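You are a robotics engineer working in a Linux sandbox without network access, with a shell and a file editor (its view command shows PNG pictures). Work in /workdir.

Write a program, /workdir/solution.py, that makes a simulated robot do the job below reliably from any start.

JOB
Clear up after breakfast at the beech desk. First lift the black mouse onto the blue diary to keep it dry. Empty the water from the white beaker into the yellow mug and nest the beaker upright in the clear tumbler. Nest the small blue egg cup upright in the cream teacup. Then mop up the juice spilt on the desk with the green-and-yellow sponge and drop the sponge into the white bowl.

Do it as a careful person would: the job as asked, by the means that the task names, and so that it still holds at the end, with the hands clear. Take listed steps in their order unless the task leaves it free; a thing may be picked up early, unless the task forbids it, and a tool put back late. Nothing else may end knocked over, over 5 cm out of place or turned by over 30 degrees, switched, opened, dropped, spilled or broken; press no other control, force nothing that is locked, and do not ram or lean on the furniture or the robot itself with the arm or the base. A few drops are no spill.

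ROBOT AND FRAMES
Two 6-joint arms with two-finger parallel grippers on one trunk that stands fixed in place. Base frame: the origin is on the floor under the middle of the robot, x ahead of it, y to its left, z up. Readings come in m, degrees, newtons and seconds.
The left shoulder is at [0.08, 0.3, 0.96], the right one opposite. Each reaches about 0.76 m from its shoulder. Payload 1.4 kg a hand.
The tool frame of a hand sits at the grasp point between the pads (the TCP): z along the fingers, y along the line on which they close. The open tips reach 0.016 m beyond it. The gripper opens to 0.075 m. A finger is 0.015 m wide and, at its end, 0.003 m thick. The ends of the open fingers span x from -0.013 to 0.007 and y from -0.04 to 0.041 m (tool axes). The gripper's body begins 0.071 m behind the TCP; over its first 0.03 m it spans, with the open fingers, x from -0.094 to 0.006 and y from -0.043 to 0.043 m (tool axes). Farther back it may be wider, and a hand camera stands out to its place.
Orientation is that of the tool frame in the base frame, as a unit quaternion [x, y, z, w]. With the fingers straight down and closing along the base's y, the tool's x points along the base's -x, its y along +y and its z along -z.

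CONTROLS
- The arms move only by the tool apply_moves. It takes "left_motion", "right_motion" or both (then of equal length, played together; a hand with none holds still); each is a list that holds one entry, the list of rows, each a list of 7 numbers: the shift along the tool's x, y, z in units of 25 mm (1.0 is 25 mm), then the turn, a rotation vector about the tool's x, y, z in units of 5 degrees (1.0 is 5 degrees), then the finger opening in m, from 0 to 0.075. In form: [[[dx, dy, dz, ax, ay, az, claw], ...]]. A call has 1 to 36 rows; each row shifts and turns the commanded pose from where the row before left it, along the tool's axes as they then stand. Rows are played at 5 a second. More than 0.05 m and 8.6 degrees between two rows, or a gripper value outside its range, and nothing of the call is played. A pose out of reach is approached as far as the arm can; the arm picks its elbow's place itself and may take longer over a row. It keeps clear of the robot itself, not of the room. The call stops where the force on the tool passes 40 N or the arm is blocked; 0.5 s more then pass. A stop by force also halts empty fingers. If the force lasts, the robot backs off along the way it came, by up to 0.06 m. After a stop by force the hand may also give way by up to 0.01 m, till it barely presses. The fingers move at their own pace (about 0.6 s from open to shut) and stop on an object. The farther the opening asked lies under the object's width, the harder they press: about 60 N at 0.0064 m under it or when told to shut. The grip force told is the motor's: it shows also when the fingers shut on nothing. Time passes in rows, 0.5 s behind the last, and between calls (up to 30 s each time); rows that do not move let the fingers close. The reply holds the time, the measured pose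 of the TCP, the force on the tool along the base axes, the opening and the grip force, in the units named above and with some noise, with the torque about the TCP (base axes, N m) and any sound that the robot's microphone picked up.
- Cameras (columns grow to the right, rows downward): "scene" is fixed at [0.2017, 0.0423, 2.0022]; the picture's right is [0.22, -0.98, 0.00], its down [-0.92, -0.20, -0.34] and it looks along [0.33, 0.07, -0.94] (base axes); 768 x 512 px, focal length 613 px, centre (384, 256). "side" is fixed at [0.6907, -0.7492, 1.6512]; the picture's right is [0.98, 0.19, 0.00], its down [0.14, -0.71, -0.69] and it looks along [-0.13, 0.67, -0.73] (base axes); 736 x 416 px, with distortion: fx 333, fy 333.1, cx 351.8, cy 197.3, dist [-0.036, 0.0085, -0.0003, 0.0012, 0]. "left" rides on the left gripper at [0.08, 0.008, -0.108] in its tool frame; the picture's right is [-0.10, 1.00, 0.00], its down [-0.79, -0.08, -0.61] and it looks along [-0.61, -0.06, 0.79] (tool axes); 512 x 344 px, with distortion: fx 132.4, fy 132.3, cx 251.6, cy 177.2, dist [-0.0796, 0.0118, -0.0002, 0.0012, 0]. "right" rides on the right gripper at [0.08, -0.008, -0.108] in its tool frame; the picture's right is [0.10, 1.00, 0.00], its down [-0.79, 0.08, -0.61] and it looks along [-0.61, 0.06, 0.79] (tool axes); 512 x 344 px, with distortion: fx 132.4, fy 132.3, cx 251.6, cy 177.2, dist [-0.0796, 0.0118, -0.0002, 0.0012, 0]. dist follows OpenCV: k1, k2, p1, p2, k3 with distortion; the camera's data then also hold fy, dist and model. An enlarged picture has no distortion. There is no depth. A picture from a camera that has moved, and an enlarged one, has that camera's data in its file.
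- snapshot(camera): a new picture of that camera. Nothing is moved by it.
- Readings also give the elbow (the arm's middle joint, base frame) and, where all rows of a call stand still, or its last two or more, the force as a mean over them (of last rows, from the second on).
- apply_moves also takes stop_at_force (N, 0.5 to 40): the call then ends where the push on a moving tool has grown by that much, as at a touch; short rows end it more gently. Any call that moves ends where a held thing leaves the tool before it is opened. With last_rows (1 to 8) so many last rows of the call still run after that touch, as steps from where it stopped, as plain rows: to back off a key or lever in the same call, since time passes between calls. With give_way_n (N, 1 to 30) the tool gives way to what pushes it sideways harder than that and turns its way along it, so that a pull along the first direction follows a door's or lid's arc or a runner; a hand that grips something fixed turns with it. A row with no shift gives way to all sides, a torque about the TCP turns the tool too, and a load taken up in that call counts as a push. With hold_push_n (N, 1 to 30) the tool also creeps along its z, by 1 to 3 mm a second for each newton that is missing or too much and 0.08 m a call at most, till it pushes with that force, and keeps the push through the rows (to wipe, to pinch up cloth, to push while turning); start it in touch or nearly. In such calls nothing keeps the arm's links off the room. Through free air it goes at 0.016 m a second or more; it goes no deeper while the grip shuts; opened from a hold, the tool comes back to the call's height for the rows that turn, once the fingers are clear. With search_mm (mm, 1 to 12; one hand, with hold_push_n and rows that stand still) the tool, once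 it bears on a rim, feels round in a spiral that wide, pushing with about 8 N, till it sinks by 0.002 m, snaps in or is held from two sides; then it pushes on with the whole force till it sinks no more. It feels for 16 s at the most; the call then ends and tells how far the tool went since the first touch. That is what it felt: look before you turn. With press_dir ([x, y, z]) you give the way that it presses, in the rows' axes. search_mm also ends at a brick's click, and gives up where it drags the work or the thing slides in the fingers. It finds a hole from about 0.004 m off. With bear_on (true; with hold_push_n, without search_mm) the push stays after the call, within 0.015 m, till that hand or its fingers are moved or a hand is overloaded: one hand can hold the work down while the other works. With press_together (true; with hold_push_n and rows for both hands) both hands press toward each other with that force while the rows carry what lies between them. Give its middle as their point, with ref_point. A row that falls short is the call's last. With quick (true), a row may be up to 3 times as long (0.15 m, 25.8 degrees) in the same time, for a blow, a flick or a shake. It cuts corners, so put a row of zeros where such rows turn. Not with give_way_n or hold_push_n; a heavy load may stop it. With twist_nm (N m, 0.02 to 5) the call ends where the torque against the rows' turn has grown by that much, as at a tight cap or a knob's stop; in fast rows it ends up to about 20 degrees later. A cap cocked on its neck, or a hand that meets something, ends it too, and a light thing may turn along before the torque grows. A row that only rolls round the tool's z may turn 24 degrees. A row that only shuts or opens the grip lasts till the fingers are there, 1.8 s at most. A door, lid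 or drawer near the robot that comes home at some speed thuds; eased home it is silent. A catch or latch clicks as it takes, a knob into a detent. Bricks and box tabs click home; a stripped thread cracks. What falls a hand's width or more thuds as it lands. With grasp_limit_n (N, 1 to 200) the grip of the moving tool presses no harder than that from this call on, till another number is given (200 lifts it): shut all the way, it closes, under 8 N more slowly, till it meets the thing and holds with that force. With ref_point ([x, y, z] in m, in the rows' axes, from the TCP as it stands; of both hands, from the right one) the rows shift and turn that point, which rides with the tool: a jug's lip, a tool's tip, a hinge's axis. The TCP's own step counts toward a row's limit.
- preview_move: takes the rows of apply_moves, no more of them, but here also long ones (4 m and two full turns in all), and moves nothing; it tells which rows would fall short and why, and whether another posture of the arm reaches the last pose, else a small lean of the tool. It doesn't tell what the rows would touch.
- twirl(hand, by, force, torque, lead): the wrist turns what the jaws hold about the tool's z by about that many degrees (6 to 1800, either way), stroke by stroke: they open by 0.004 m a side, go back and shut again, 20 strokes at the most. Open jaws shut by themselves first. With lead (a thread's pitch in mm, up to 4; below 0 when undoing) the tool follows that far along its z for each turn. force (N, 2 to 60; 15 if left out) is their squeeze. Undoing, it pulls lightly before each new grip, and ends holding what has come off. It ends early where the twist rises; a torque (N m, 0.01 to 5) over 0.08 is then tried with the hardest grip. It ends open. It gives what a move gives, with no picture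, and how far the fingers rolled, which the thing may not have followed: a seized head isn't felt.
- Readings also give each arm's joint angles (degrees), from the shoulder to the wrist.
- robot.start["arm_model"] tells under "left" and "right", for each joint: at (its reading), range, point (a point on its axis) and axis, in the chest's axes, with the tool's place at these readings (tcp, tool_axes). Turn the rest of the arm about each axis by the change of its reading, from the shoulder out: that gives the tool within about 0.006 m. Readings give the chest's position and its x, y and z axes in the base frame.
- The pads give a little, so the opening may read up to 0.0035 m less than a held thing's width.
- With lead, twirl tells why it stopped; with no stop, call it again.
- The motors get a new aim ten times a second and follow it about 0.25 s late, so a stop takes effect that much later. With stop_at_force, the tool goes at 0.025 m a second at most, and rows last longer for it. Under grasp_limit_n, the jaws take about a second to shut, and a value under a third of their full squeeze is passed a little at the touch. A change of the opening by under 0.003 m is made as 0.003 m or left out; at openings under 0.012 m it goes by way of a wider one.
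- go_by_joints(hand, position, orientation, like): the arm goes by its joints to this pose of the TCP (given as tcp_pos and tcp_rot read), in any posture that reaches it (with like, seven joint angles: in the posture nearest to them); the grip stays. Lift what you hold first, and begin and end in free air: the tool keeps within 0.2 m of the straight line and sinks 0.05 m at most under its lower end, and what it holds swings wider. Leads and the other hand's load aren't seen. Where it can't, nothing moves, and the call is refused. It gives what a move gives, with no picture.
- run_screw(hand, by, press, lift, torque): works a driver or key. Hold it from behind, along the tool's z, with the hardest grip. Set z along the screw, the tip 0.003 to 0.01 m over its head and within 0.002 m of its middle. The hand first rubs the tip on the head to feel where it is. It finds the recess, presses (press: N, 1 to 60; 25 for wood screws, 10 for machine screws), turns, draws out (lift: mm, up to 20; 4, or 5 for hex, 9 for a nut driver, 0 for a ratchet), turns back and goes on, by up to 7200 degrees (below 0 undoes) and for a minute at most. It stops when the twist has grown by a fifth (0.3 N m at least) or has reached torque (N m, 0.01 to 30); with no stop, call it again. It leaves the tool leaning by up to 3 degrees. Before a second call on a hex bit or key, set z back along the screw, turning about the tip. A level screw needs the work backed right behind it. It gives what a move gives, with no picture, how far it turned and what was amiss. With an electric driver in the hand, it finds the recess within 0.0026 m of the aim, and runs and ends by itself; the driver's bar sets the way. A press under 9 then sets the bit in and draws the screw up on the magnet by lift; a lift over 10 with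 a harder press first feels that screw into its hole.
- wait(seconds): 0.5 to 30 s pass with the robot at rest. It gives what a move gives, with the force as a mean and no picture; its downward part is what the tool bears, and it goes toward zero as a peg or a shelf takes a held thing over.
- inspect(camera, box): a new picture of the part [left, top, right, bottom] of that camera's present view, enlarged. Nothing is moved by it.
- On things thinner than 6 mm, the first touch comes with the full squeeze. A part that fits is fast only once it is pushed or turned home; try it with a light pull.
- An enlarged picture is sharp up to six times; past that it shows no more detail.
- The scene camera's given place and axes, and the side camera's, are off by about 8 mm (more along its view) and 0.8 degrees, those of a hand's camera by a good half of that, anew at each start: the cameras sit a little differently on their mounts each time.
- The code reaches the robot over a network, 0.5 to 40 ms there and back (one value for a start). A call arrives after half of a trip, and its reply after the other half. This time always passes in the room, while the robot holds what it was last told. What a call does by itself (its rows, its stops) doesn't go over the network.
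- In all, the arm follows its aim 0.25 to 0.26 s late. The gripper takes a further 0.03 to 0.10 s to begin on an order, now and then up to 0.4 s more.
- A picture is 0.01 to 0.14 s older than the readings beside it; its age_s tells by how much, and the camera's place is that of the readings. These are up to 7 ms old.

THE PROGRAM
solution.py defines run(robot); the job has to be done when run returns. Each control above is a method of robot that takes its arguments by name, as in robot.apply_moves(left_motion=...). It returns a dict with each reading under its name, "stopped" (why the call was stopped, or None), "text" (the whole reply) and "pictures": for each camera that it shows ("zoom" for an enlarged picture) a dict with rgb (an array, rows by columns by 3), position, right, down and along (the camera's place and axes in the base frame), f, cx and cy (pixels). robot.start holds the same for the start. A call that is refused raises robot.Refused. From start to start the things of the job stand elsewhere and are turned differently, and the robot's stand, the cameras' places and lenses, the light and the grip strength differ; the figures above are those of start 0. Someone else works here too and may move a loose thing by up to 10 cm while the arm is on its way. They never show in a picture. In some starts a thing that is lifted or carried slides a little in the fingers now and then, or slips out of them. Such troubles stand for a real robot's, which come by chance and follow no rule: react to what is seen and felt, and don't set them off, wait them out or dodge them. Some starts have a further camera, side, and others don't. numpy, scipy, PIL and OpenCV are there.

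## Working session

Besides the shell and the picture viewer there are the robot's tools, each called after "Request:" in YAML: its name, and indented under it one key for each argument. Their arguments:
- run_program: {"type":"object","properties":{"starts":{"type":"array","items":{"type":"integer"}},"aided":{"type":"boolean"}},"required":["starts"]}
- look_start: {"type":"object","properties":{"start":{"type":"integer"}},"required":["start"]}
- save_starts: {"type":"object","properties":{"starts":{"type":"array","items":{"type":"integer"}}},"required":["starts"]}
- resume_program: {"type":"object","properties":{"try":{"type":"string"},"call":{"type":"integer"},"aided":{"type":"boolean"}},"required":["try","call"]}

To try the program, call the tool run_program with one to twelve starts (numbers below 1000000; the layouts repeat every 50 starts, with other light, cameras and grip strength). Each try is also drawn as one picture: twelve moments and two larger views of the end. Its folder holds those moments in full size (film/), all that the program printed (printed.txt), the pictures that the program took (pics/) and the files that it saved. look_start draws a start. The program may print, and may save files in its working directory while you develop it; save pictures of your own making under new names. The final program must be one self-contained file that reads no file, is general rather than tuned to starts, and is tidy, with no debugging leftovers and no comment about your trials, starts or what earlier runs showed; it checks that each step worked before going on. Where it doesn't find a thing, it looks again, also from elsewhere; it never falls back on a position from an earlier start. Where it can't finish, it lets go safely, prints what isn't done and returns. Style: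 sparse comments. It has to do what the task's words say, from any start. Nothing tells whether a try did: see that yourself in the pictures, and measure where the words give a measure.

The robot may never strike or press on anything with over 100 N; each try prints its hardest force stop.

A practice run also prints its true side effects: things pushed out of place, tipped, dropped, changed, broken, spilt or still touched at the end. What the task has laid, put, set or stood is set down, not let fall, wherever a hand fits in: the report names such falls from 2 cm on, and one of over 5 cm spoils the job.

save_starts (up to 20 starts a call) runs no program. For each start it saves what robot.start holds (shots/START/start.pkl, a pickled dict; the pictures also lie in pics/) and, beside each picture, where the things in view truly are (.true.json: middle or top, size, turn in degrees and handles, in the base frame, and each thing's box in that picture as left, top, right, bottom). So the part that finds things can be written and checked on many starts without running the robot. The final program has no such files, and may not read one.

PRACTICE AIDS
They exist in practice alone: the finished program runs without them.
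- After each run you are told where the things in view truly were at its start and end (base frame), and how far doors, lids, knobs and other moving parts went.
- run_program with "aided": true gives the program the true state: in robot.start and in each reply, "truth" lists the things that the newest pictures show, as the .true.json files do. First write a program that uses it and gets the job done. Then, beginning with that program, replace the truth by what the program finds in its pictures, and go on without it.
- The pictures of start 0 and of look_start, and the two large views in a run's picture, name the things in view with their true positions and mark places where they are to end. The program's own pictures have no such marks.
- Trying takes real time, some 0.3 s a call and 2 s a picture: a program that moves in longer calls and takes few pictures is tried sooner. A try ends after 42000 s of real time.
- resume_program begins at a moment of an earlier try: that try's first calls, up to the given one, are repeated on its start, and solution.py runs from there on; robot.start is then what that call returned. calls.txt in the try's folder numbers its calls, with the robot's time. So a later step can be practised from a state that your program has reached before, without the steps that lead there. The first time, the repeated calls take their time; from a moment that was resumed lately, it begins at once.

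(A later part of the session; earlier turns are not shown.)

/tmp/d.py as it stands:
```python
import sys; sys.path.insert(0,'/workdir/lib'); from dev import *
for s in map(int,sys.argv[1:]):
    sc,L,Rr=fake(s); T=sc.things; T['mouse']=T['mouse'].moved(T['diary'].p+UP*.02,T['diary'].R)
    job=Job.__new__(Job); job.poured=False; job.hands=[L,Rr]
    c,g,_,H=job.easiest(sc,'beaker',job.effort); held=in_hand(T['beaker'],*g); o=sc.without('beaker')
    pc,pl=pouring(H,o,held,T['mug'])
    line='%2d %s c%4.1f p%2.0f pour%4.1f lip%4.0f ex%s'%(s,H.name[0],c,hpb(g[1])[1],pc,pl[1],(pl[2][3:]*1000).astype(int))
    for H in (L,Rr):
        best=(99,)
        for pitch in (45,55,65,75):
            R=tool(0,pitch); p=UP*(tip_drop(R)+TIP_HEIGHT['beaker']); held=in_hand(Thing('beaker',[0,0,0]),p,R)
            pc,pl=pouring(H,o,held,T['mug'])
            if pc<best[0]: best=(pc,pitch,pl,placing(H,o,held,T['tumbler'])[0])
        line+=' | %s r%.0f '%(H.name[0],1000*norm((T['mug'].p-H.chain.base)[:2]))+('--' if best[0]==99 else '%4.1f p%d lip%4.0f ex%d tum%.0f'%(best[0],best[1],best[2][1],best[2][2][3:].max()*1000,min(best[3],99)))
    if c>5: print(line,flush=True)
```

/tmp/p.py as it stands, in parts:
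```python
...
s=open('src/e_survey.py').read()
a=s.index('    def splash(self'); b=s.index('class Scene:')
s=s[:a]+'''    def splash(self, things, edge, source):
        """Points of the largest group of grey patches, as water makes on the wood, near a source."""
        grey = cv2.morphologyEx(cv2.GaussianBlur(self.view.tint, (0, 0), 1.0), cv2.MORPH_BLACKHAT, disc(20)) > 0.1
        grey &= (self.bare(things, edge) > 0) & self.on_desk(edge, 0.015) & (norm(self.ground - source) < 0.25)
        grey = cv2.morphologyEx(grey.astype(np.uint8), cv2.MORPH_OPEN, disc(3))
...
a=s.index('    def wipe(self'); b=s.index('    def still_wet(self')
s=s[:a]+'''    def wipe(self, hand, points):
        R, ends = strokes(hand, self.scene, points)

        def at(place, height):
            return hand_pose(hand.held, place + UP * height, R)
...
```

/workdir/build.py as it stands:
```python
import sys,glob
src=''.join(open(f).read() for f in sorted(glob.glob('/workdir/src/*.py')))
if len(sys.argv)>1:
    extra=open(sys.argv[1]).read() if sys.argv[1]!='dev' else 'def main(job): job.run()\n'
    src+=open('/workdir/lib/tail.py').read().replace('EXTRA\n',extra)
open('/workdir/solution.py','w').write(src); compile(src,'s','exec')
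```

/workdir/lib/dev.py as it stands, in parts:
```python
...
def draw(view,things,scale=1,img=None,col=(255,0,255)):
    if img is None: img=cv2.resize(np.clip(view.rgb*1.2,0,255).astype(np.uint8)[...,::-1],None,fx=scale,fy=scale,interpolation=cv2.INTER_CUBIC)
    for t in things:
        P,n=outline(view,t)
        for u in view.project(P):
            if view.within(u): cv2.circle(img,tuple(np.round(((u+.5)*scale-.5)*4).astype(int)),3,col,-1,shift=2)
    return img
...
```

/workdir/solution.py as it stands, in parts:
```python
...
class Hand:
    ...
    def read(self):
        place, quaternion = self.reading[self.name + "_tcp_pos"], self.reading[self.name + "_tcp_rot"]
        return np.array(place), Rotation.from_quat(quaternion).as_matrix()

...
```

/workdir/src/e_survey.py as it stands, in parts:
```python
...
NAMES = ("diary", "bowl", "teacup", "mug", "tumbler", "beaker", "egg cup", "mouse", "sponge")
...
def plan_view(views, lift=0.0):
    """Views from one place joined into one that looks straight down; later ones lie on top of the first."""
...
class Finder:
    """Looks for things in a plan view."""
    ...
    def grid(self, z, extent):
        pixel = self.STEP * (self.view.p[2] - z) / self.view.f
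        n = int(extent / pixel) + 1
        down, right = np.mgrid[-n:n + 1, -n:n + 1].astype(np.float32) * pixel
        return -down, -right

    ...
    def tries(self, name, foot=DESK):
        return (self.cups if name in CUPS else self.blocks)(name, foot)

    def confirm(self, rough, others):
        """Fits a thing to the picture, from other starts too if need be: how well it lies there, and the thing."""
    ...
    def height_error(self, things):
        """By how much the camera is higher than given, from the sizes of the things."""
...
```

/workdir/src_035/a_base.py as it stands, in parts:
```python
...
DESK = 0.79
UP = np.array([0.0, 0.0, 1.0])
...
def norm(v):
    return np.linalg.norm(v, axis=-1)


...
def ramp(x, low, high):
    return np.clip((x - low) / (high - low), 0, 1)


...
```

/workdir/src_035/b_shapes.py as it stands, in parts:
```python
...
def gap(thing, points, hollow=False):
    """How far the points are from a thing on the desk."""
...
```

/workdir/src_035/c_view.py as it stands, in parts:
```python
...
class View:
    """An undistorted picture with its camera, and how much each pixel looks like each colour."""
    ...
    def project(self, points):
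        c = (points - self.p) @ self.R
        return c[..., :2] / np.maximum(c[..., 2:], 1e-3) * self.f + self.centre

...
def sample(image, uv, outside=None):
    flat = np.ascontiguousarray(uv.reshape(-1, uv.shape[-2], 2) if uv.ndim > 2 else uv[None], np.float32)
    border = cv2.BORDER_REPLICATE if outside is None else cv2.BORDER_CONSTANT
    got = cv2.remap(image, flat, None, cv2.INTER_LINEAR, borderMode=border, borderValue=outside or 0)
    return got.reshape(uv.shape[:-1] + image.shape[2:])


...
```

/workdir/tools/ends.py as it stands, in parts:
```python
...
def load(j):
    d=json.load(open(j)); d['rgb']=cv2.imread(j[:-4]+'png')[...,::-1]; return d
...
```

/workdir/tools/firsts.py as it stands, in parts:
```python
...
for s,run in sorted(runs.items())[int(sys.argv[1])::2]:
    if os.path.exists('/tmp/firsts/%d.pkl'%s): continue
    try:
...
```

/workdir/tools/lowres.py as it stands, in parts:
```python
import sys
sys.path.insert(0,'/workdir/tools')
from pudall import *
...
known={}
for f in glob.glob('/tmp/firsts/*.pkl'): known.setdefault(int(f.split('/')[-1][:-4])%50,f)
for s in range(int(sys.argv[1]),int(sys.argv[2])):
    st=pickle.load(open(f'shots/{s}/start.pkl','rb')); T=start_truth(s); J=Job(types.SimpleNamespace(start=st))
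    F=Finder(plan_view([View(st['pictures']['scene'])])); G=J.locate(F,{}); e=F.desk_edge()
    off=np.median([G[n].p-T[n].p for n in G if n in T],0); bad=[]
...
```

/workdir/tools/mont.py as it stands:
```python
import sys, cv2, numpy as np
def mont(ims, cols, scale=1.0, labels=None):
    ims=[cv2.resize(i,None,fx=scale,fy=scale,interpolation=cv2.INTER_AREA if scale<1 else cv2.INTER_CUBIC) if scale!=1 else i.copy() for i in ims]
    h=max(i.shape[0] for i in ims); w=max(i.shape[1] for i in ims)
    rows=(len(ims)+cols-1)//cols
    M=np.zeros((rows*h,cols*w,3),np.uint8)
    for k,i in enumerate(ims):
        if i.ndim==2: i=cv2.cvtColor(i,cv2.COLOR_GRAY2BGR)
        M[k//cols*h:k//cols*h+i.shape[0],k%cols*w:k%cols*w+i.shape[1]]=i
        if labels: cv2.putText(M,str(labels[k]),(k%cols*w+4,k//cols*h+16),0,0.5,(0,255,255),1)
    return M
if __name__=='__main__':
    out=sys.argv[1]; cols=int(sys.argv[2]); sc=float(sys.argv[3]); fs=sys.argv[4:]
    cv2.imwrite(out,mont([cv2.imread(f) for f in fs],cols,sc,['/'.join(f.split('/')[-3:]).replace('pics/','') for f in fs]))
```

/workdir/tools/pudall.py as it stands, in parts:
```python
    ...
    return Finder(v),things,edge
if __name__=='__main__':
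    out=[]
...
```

View /workdir/view/a.png

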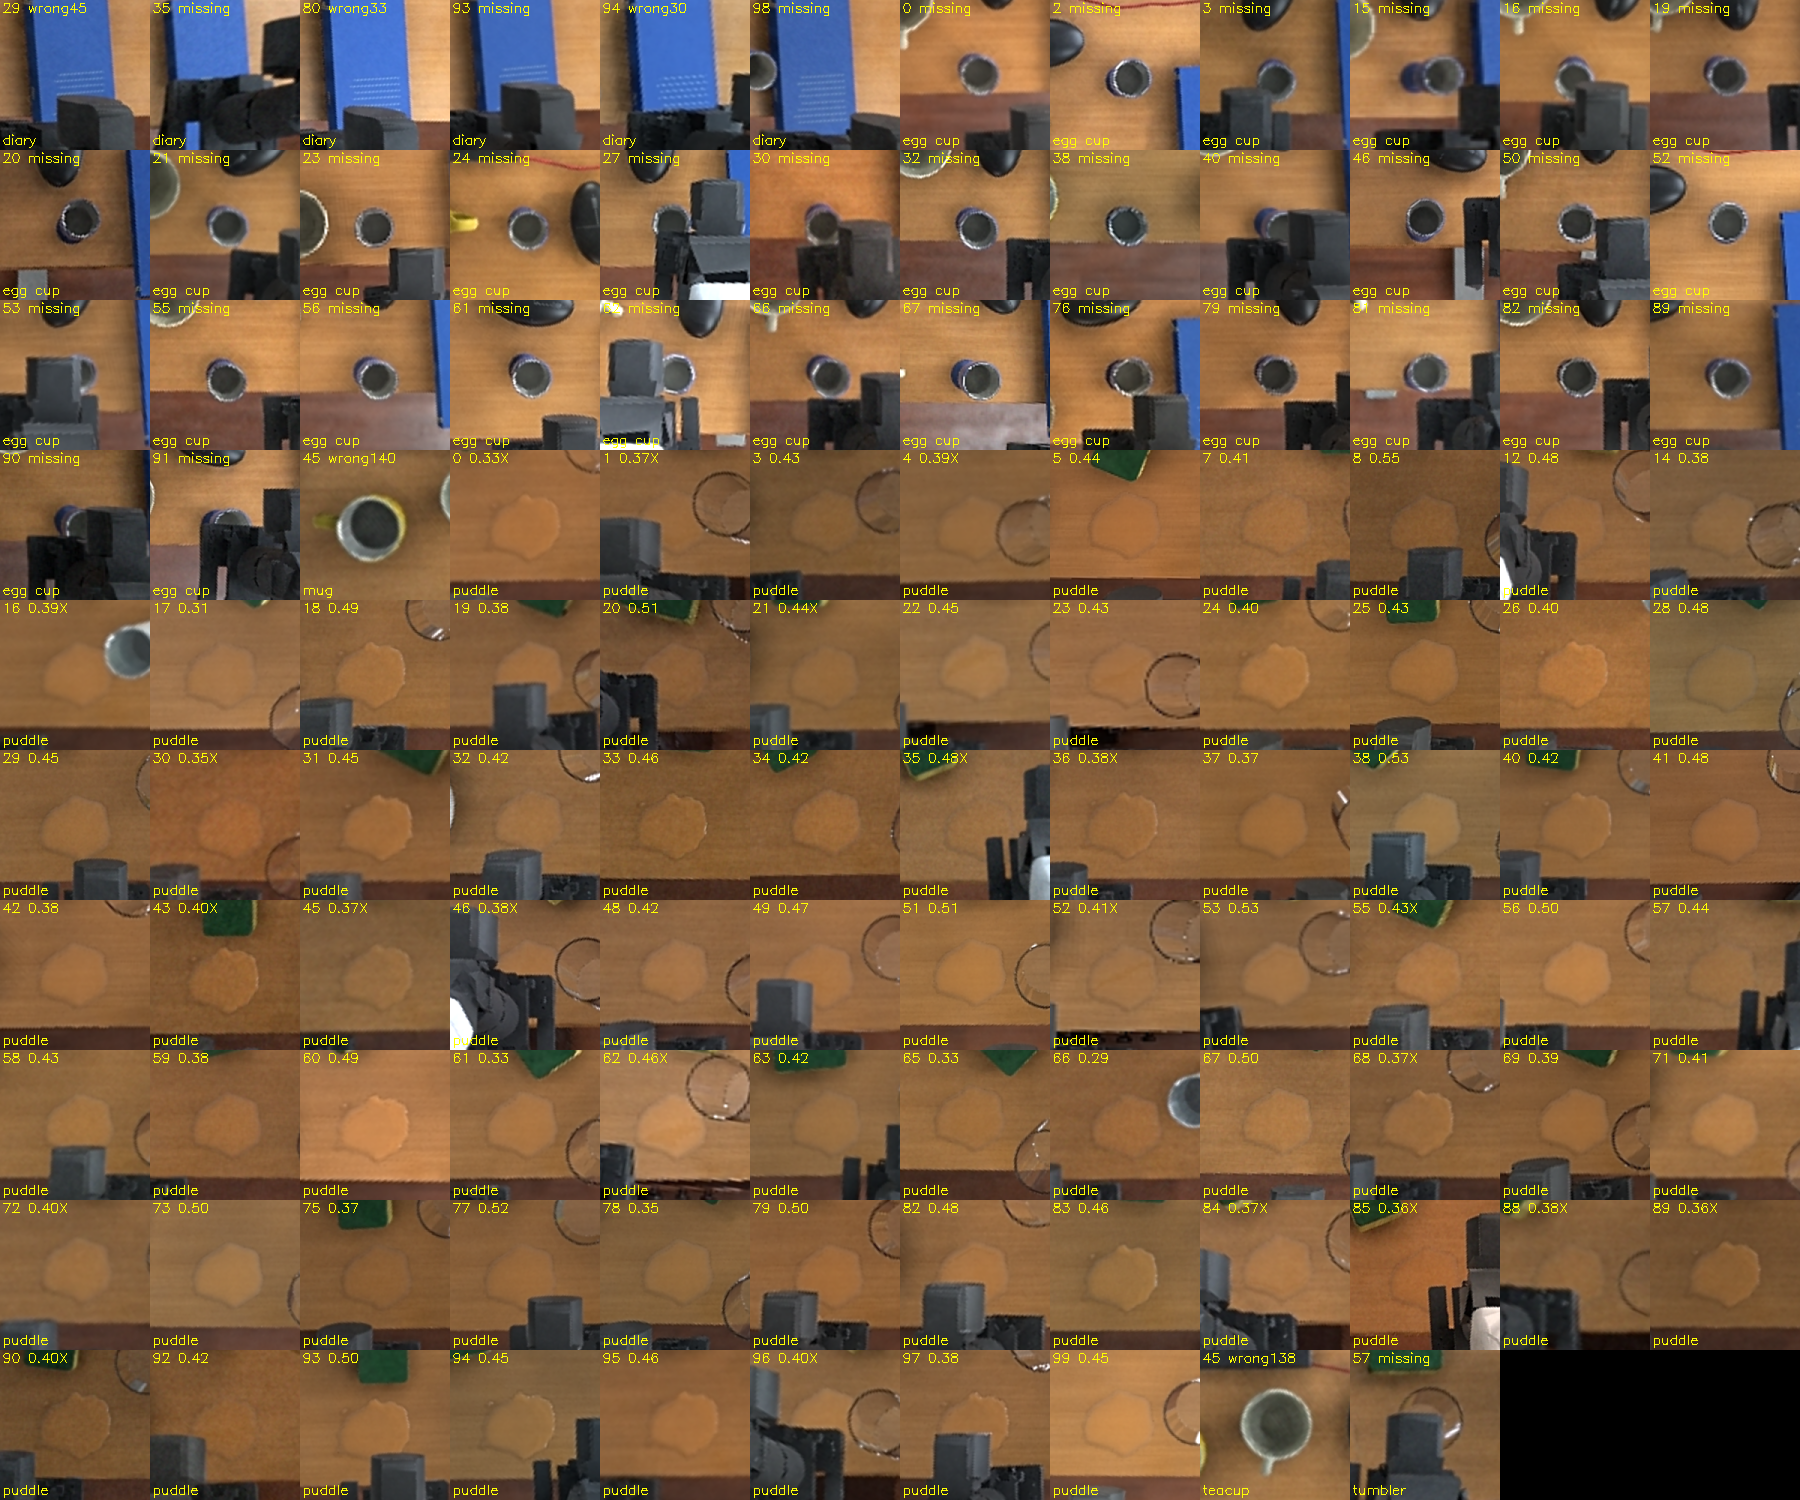

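```bash
cd /workdir; cat > tools/casts.py <<'EOF'
import sys
sys.path.insert(0,'/workdir/lib')
from dev import *
import json,os
def stat(pic):
    v=View(pic); x,y=grid(np.arange(.56,.72,.005),np.arange(-.3,.5,.005)); c=sample(v.rgb,v.project(np.c_[x,y,0*x+DESK]))
    h=cv2.cvtColor(c[None]/255,cv2.COLOR_RGB2HSV)[0]; k=(h[:,0]>8)&(h[:,0]<48)&(h[:,1]>.3); return np.median(h[k],0)
def hand(pic):
    h=cv2.cvtColor(cv2.GaussianBlur(pic['rgb'].astype(np.float32),(0,0),1)/255,cv2.COLOR_RGB2HSV).reshape(-1,3); k=(h[:,0]>8)&(h[:,0]<48)&(h[:,1]>.3); return np.median(h[k],0)
def ld(run,c):
    j=run+'/pics/000_%s.json'%c; d=json.load(open(j)); d['rgb']=cv2.imread(j[:-4]+'png')[...,::-1]; return d
old={}
for r in sorted(glob.glob('runs/0*')):
    if r[5:8]>='020': old[int(r.split('start')[1])]=np.r_[stat(ld(r,'scene')),hand(ld(r,'left')),hand(ld(r,'right'))]
new={s:np.r_[stat(ld('shots/%d'%s,'scene')),hand(ld('shots/%d'%s,'left')),hand(ld('shots/%d'%s,'right'))] for s in range(3000,3100)}
for name,d in (('run',old),('new',new)): print(name,len(d)); print(np.percentile(list(d.values()),[0,5,50,95,100],axis=0))
S=np.array(list(new)); A=np.array(list(new.values()))
for k,n in enumerate([c+q for c in ('scene ','left ','right ') for q in 'HSV']): o=np.argsort(A[:,k]); print(n,'low',S[o[:3]],A[o[:3],k],'high',S[o[-3:]],A[o[-3:],k])
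print(new[3045])
EOF
export OMP_NUM_THREADS=1; python3 tools/casts.py
```

```text
run 85
[[25.968  0.464  0.366 16.051  0.432  0.268 15.732  0.453  0.249]
 [26.986  0.513  0.383 16.955  0.462  0.292 17.117  0.468  0.259]
 [29.089  0.562  0.421 18.245  0.506  0.34  18.811  0.512  0.317]
 [31.583  0.614  0.487 19.404  0.536  0.403 19.799  0.543  0.385]
 [33.21   0.637  0.57  19.792  0.551  0.49  20.403  0.585  0.71 ]]
new 100
[[25.517  0.467  0.311 16.219  0.42   0.242 15.722  0.453  0.195]
 [27.076  0.498  0.37  16.847  0.443  0.276 17.134  0.474  0.262]
 [29.086  0.558  0.429 18.318  0.503  0.349 18.524  0.512  0.31 ]
 [30.889  0.605  0.496 19.735  0.543  0.405 19.769  0.553  0.378]
 [34.713  0.635  0.562 20.13   0.581  0.43  20.203  0.568  0.408]]
scene H low [3085 3030 3006] [25.517 26.075 26.468] high [3094 3038 3028] [32.117 33.422 34.713]
scene S low [3028 3094 3038] [0.467 0.482 0.483] high [3005 3085 3030] [0.611 0.624 0.635]
scene V low [3090 3008 3003] [0.311 0.351 0.353] high [3062 3060 3099] [0.525 0.534 0.562]
left H low [3039 3050 3023] [16.219 16.528 16.539] high [3016 3025 3058] [19.923 20.008 20.13 ]
left S low [3015 3061 3084] [0.42  0.429 0.432] high [3018 3076 3000] [0.549 0.559 0.581]
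left V low [3064 3062 3053] [0.242 0.262 0.269] high [3087 3038 3082] [0.416 0.425 0.43 ]
right H low [3073 3020 3039] [15.722 16.501 16.677] high [3025 3055 3069] [19.852 19.953 20.203]
right S low [3073 3036 3012] [0.453 0.457 0.463] high [3026 3044 3034] [0.567 0.568 0.568]
right V low [3080 3090 3001] [0.195 0.235 0.249] high [3076 3070 3056] [0.392 0.396 0.408]
[30.599  0.52   0.381 18.33   0.543  0.313 19.1    0.504  0.342]
```

```bash
cd /workdir; cat > tools/rivals.py <<'EOF'
import sys
sys.path.insert(0,'/workdir/tools')
from pudall import *
def scores(F,name,others):
    out=[]
    for value,rough in F.tries(name):
        if all(gap(o,rough.p+UP*.01)>.012 for o in others):
            share,t=F.confirm(rough,others); out.append((share+.3*value-.3*ramp(t.p[0],.75,.82),share,value,t))
    return sorted(out,key=lambda o:-o[0])
def report(tag,F):
    found=[]; rows=[]
    for n in NAMES:
        sc=scores(F,n,found)
        if not sc: rows.append((tag,n,0,0,'')); continue
        r=next((o for o in sc if norm(o[3].p-sc[0][3].p)>.03),None); found.append(sc[0][3]); rows.append([tag,n,sc[0][0],r[0] if r else 0,r[3].p if r else None])
    for r in rows: r[4]=next((t.name for t in found if r[4] is not None and norm(t.p-r[4])<.04),'-')
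    return rows
if __name__=='__main__':
    fs=sorted(glob.glob('/tmp/firsts/*.pkl'))[int(sys.argv[1])::2]; rows=[]
    if sys.argv[1]=='0':
        for r in report(3045,Finder(plan_view([View(pickle.load(open('shots/3045/start.pkl','rb'))['pictures']['scene'])]))): print(r)
    for f in fs: rows+=report(f.split('/')[-1][:-4],load(f)[0])
    pickle.dump(rows,open('/tmp/rivals%s.pkl'%sys.argv[1],'wb'))
EOF
cat > tools/rivals2.py <<'EOF'
import pickle,numpy as np
rows=pickle.load(open('/tmp/rivals0.pkl','rb'))+pickle.load(open('/tmp/rivals1.pkl','rb'))
for n in dict.fromkeys(r[1] for r in rows):
    R=[r for r in rows if r[1]==n]
    print('%-8s'%n,'lowest',' '.join('%s:%.2f'%(r[0],r[2]) for r in sorted(R,key=lambda r:r[2])[:3]),'| closest',' '.join('%s:%.2f/%.2f(%s)'%(r[0],r[2],r[3],r[4]) for r in sorted(R,key=lambda r:r[2]-r[3])[:4]))
EOF
export OMP_NUM_THREADS=1; (timeout 570 python3 tools/rivals.py 0 & timeout 570 python3 tools/rivals.py 1; wait); python3 tools/rivals2.py
```

```text
[3045, 'diary', np.float64(1.1738892257213593), np.float64(0.7227123498916626), '-']
[3045, 'bowl', np.float64(1.06327645778656), np.float64(0.3180239677429199), '-']
[3045, 'teacup', np.float64(0.906884217262268), np.float64(0.8758101224899292), 'mug']
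[3045, 'mug', np.float64(0.9144165456295014), 0, '-']
[3045, 'tumbler', np.float64(1.0728511750698089), np.float64(0.4987728774547577), 'beaker']
[3045, 'beaker', np.float64(0.9257580161094665), np.float64(0.1638548791408539), '-']
[3045, 'egg cup', np.float64(1.065555439889431), np.float64(0.17982246726751328), '-']
[3045, 'mouse', np.float64(1.2248904943466186), 0, '-']
[3045, 'sponge', np.float64(1.163984900712967), np.float64(0.4484185859560966), 'sponge']
diary    lowest 151:0.73 1037:0.74 101:0.75 | closest 48:0.75/0.55(-) 168:0.95/0.75(-) 151:0.73/0.51(-) 3:0.75/0.53(-)
bowl     lowest 34:0.82 33:0.84 134:0.84 | closest 34:0.82/0.49(-) 131:0.89/0.43(-) 134:0.84/0.37(egg cup) 3:0.88/0.32(-)
teacup   lowest 34:1.00 75:1.01 71:1.04 | closest 34:1.00/0.68(mug) 71:1.04/0.69(mug) 75:1.01/0.65(mug) 131:1.06/0.65(mug)
mug      lowest 24:0.81 131:0.95 2025:0.95 | closest 14:0.98/0.56(tumbler) 34:0.99/0.39(mug) 1032:1.08/0.39(beaker) 23:1.04/0.28(-)
tumbler  lowest 34:0.79 101:0.88 1:0.95 | closest 71:0.96/0.64(beaker) 17:1.07/0.70(beaker) 134:1.13/0.70(beaker) 2:1.12/0.64(beaker)
beaker   lowest 34:0.11 101:0.34 86:1.05 | closest 34:0.11/0.00(-) 101:0.34/0.00(-) 6:1.05/0.39(egg cup) 86:1.05/0.38(egg cup)
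egg cup  lowest 2:1.08 10:1.14 130:1.15 | closest 14:1.26/0.72(mouse) 47:1.25/0.58(mouse) 1042:1.15/0.42(-) 7:1.26/0.53(mouse)
mouse    lowest 101:0.31 42:0.91 3:0.92 | closest 151:1.04/0.89(-) 101:0.31/0.00(-) 58:1.23/0.91(-) 42:0.91/0.56(-)
sponge   lowest 9:0.87 2:1.01 1047:1.02 | closest 9:0.87/0.28(-) 1017:1.05/0.38(-) 22:1.05/0.39(-) 34:1.09/0.41(-)
```

```bash
cd /workdir; ls -d runs/*start34 runs/*start101 runs/*start151; cat > /tmp/t.py <<'EOF'
import sys; sys.path.insert(0,'/workdir/tools')
from pudall import *
ims=[]
for s in (34,101,151):
    F,T,e=load('/tmp/firsts/%d.pkl'%s); im=draw(F.view,T)[60:480]; cv2.putText(im,'%d %s lift %.0f'%(s,[t.name for t in T],1000*F.height_error(T)),(5,20),0,.6,(0,255,255),2); ims.append(im)
cv2.imwrite('view/a.png',np.vstack(ims))
EOF
python3 /tmp/t.py
```

```text
runs/026_start101
runs/027_start101
runs/027_start34
runs/028_start151
```

View /workdir/view/a.png

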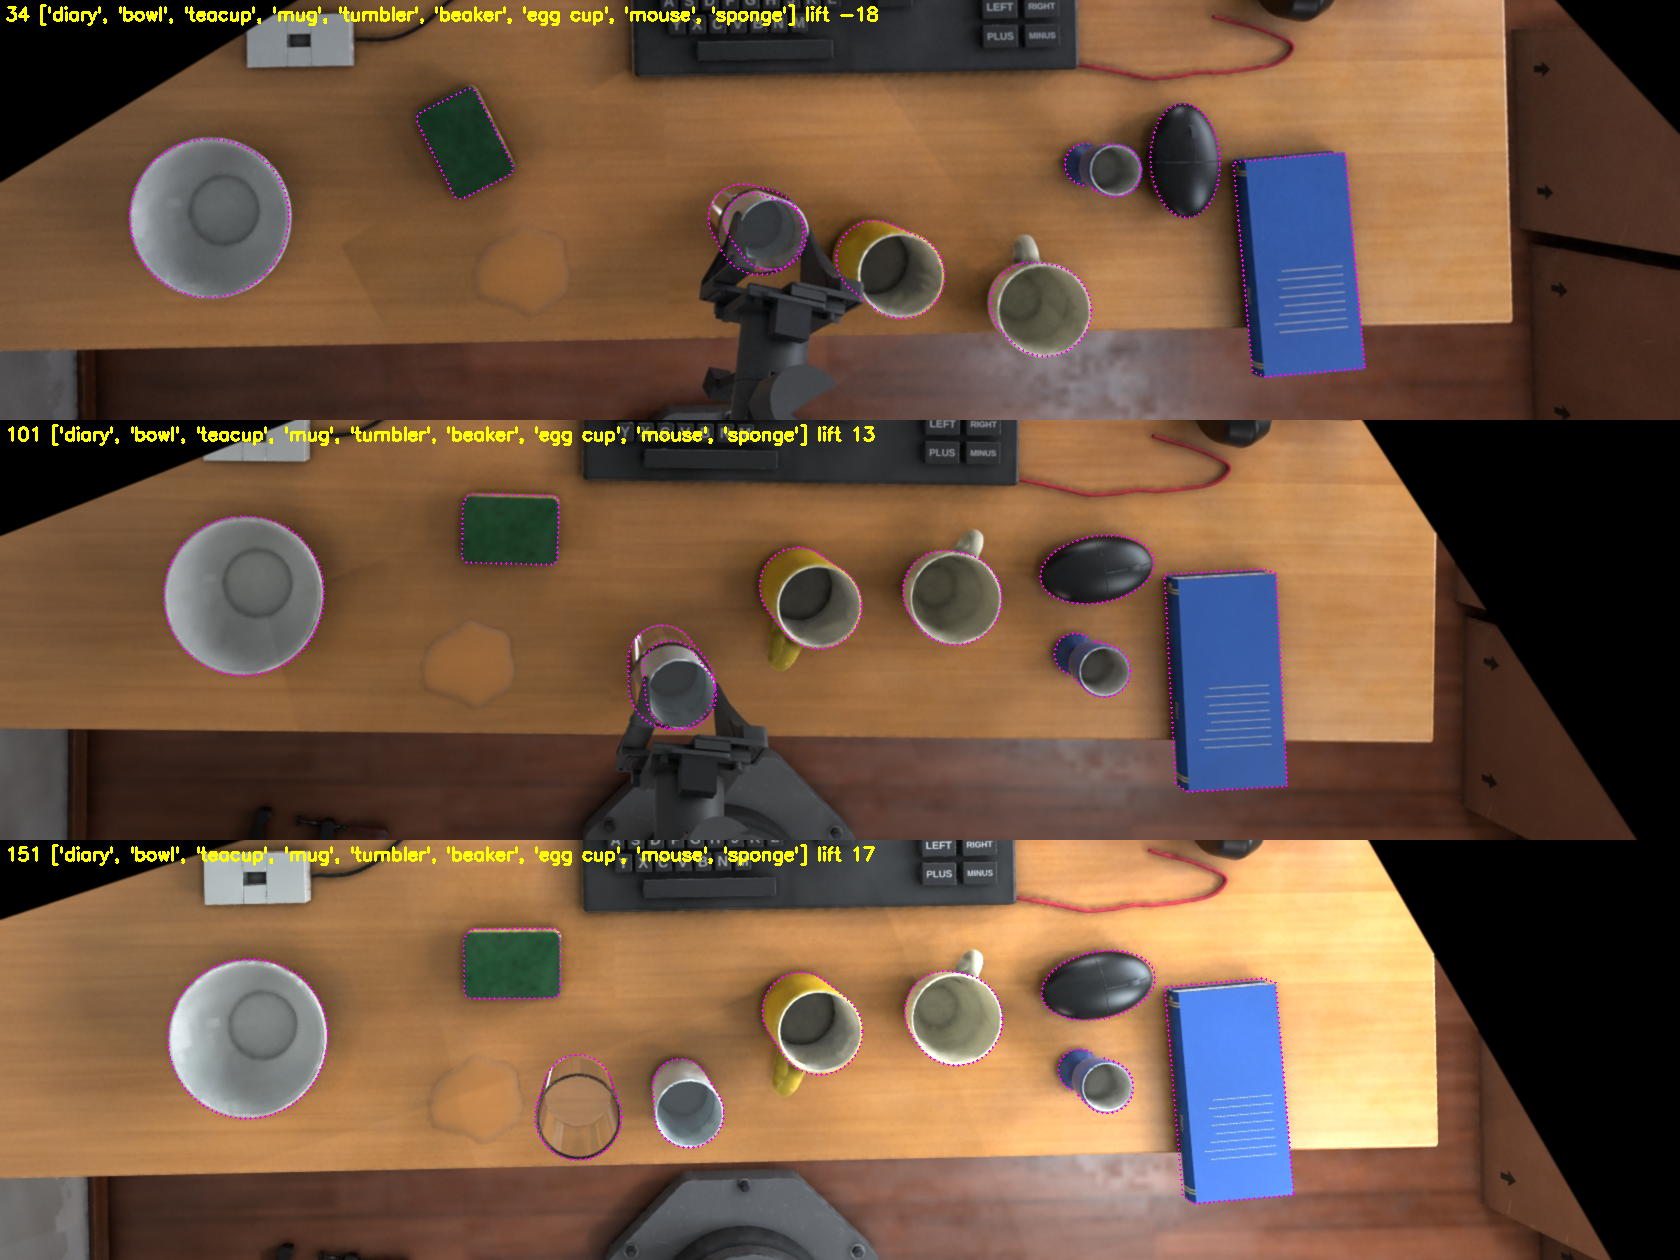

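```bash
cd /workdir; rm /tmp/firsts/34.pkl /tmp/firsts/101.pkl; cat > /tmp/t.py <<'EOF'
import sys; sys.path.insert(0,'/workdir/tools')
from rivals import *
rows=pickle.load(open('/tmp/rivals0.pkl','rb'))+pickle.load(open('/tmp/rivals1.pkl','rb')); ims=[]
for name,key,cnt in (('mouse',lambda r:-r[3],6),('mouse',lambda r:r[2],5),('diary',lambda r:r[2],4),('diary',lambda r:-r[3],3)):
  for r in [r for r in sorted(rows,key=key) if r[1]==name and r[0] not in('34','101')][:cnt]:
    F,T,e=load('/tmp/firsts/%s.pkl'%r[0]); lift=F.height_error(T); F.view.p[2]+=lift; 
    sc=scores(F,name,[t for t in T if NAMES.index(t.name)<NAMES.index(name)]); rv=next((o for o in sc if norm(o[3].p-sc[0][3].p)>.03),sc[0])
    im=draw(F.view,[sc[0][3]]); im=draw(F.view,[rv[3]],img=im,col=(255,255,0))[40:500,980:1520]; im=cv2.resize(im,(297,253),interpolation=cv2.INTER_AREA)
    cv2.putText(im,'%s %.2f(%.2f) / %.2f(%.2f,%.2f)'%(r[0],sc[0][0],sc[0][2],*rv[:3]),(3,14),0,.45,(0,255,255),1); ims.append(im)
cv2.imwrite('view/a.png',np.vstack([np.hstack(ims[i:i+6]) for i in range(0,18,6)]))
EOF
python3 /tmp/t.py
```

```text
(no output)
```

View /workdir/view/a.png

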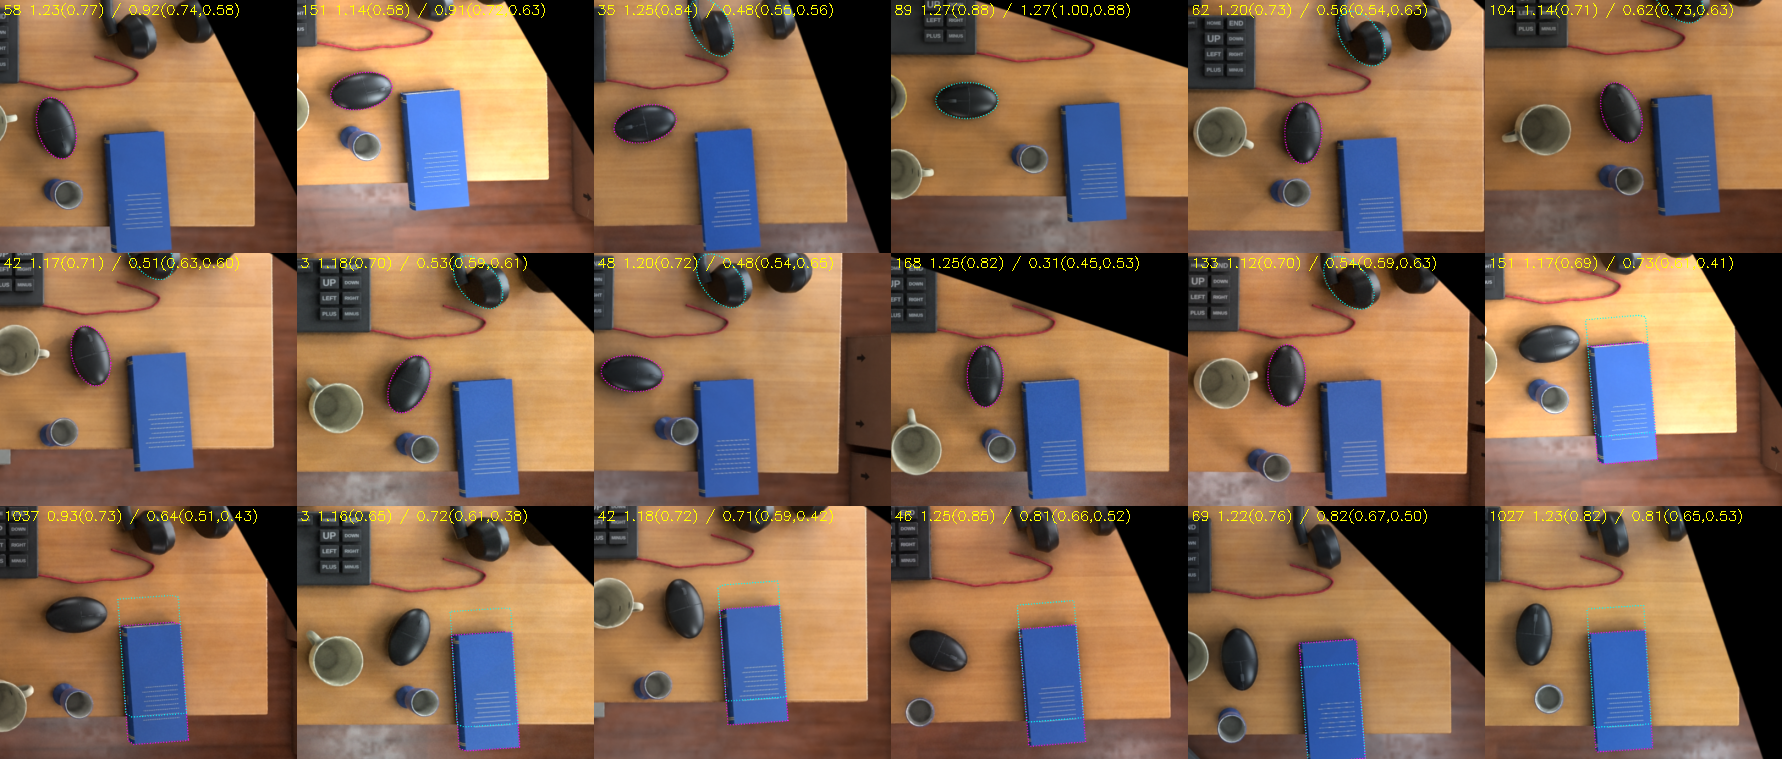

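```bash
cd /workdir && python3 build.py && rm -rf src_036 && cp -r src src_036 && cp solution.py exp/solution_036.py && wc solution.py && awk 'length>120' solution.py | wc -l && python3 -c "import ast;ast.parse(open('solution.py').read())" && diff exp/solution_035.py solution.py; ls runs | tail -12
```

```text
  2164  13507 106192 solution.py
0
833,834c833,840
<     def front_edge(self):
<         """A point of the desk's front edge, and the level direction from it onto the desk."""
---
>     def wood_begins(self, points, way):
>         """How much lighter and more wooden the picture gets across the points, in a level direction."""
>         wood = self.view.like["wood"] * np.log(self.view.rgb[..., 1] + 20)
>         inside, beyond = (sample(wood, self.view.project(points + way * d)) for d in (0.002, -0.002))
>         return inside - beyond
> 
>     def desk_edge(self):
>         """The desk's front right corner, as far as it is in view, and the level direction onto the desk."""
836,841c842,848
<         middle, inward = np.c_[x, 0 * x, DESK + 0 * x], level(heading)
<         points = middle[:, None] + np.cross(UP, inward)[:, None] * np.linspace(-0.55, 0.6, 24)[:, None]
<         step = self.view.like["wood"] * np.log(self.view.rgb[..., 1] + 20)
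<         inside, beyond = (sample(step, self.view.project(points + inward[:, None] * d)) for d in (0.002, -0.002))
<         k = np.argmax((inside - beyond).mean(1))
<         return middle[k], inward[k]
---
>         middle, inward, left = np.c_[x, 0 * x, DESK + 0 * x], level(heading), level(heading + 90)
>         points = middle[:, None] + left[:, None] * np.linspace(-0.55, 0.6, 24)[:, None]
>         k = np.argmax(self.wood_begins(points, inward[:, None]).mean(1))
>         corners = middle[k] + left[k] * np.arange(AREA[1, 1], -0.5, 0.001)[:, None]
>         points = corners[:, None] + inward[k] * np.linspace(0.01, 0.35, 24)[:, None]
>         plain = np.percentile(self.wood_begins(points, left[k]), 35, axis=1)
>         return corners[np.argmax(plain * (plain > 0.1))], inward[k]
850a858,861
>     def wooden(self, edge):
>         left = np.cross(UP, edge[1])
>         return (self.view.like["wood"] > 0.3) & (self.ground @ left > edge[0] @ left)
> 
856c867
<         other = (self.view.like["wood"] < 0.3) & (self.covered(things, 9) < 0.5) & self.on_desk(edge, 0.03)
---
>         other = ~self.wooden(edge) & (self.covered(things, 9) < 0.5) & self.on_desk(edge, 0.03)
862c873
<         bare = (self.view.like["wood"] > 0.3) & (self.covered(things, 3) < 0.5) & self.on_desk(edge, 0.002)
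---
>         bare = self.wooden(edge) & (self.covered(things, 3) < 0.5) & self.on_desk(edge, 0.002)
870c881,882
<         score = 0
---
>         x, y, _ = np.moveaxis(self.shrink(self.ground), -1, 0)
>         score = -1.0 * ((x > 0.76) | (np.abs(y) > 0.7))
873c885
<             score = score + sign * self.mean(self.shrink(tint * bare), zone) / (share + 0.001) - (share < 0.3)
---
>             score += sign * self.mean(self.shrink(tint * bare), zone) / (share + 0.001) - (share < 0.3)
875c887
<         for value, at in peaks(score, 16, 20):
---
>         for value, at in peaks(score, 80, 15):
881c893
<             if np.mean(sharp > 0.5) > 0.3 and middle[0] < 0.76 and abs(middle[1]) < 0.7:
---
>             if np.mean(sharp > 0.5) > 0.3 and value > 0:
1519c1531
<     x, y = grid(np.arange(0.06, 0.2, 0.015), np.arange(-0.6, 0.6, 0.015))
---
>     x, y = grid(np.arange(0.06, 0.2, 0.015), np.arange(0.08, 1.5, 0.015))
1520a1533
>     spots = spots[np.abs(spots[:, 1]) < 0.6]
1659c1672
<         scene.edge = scene.edge or finder.front_edge()
---
>         scene.edge = scene.edge or finder.desk_edge()
034_start1032
034_start1037
034_start1042
034_start1047
035_start2012
035_start2017
035_start2025
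035_start2035
035_start2041
035_start2042
035_start2045
035_start2048
```

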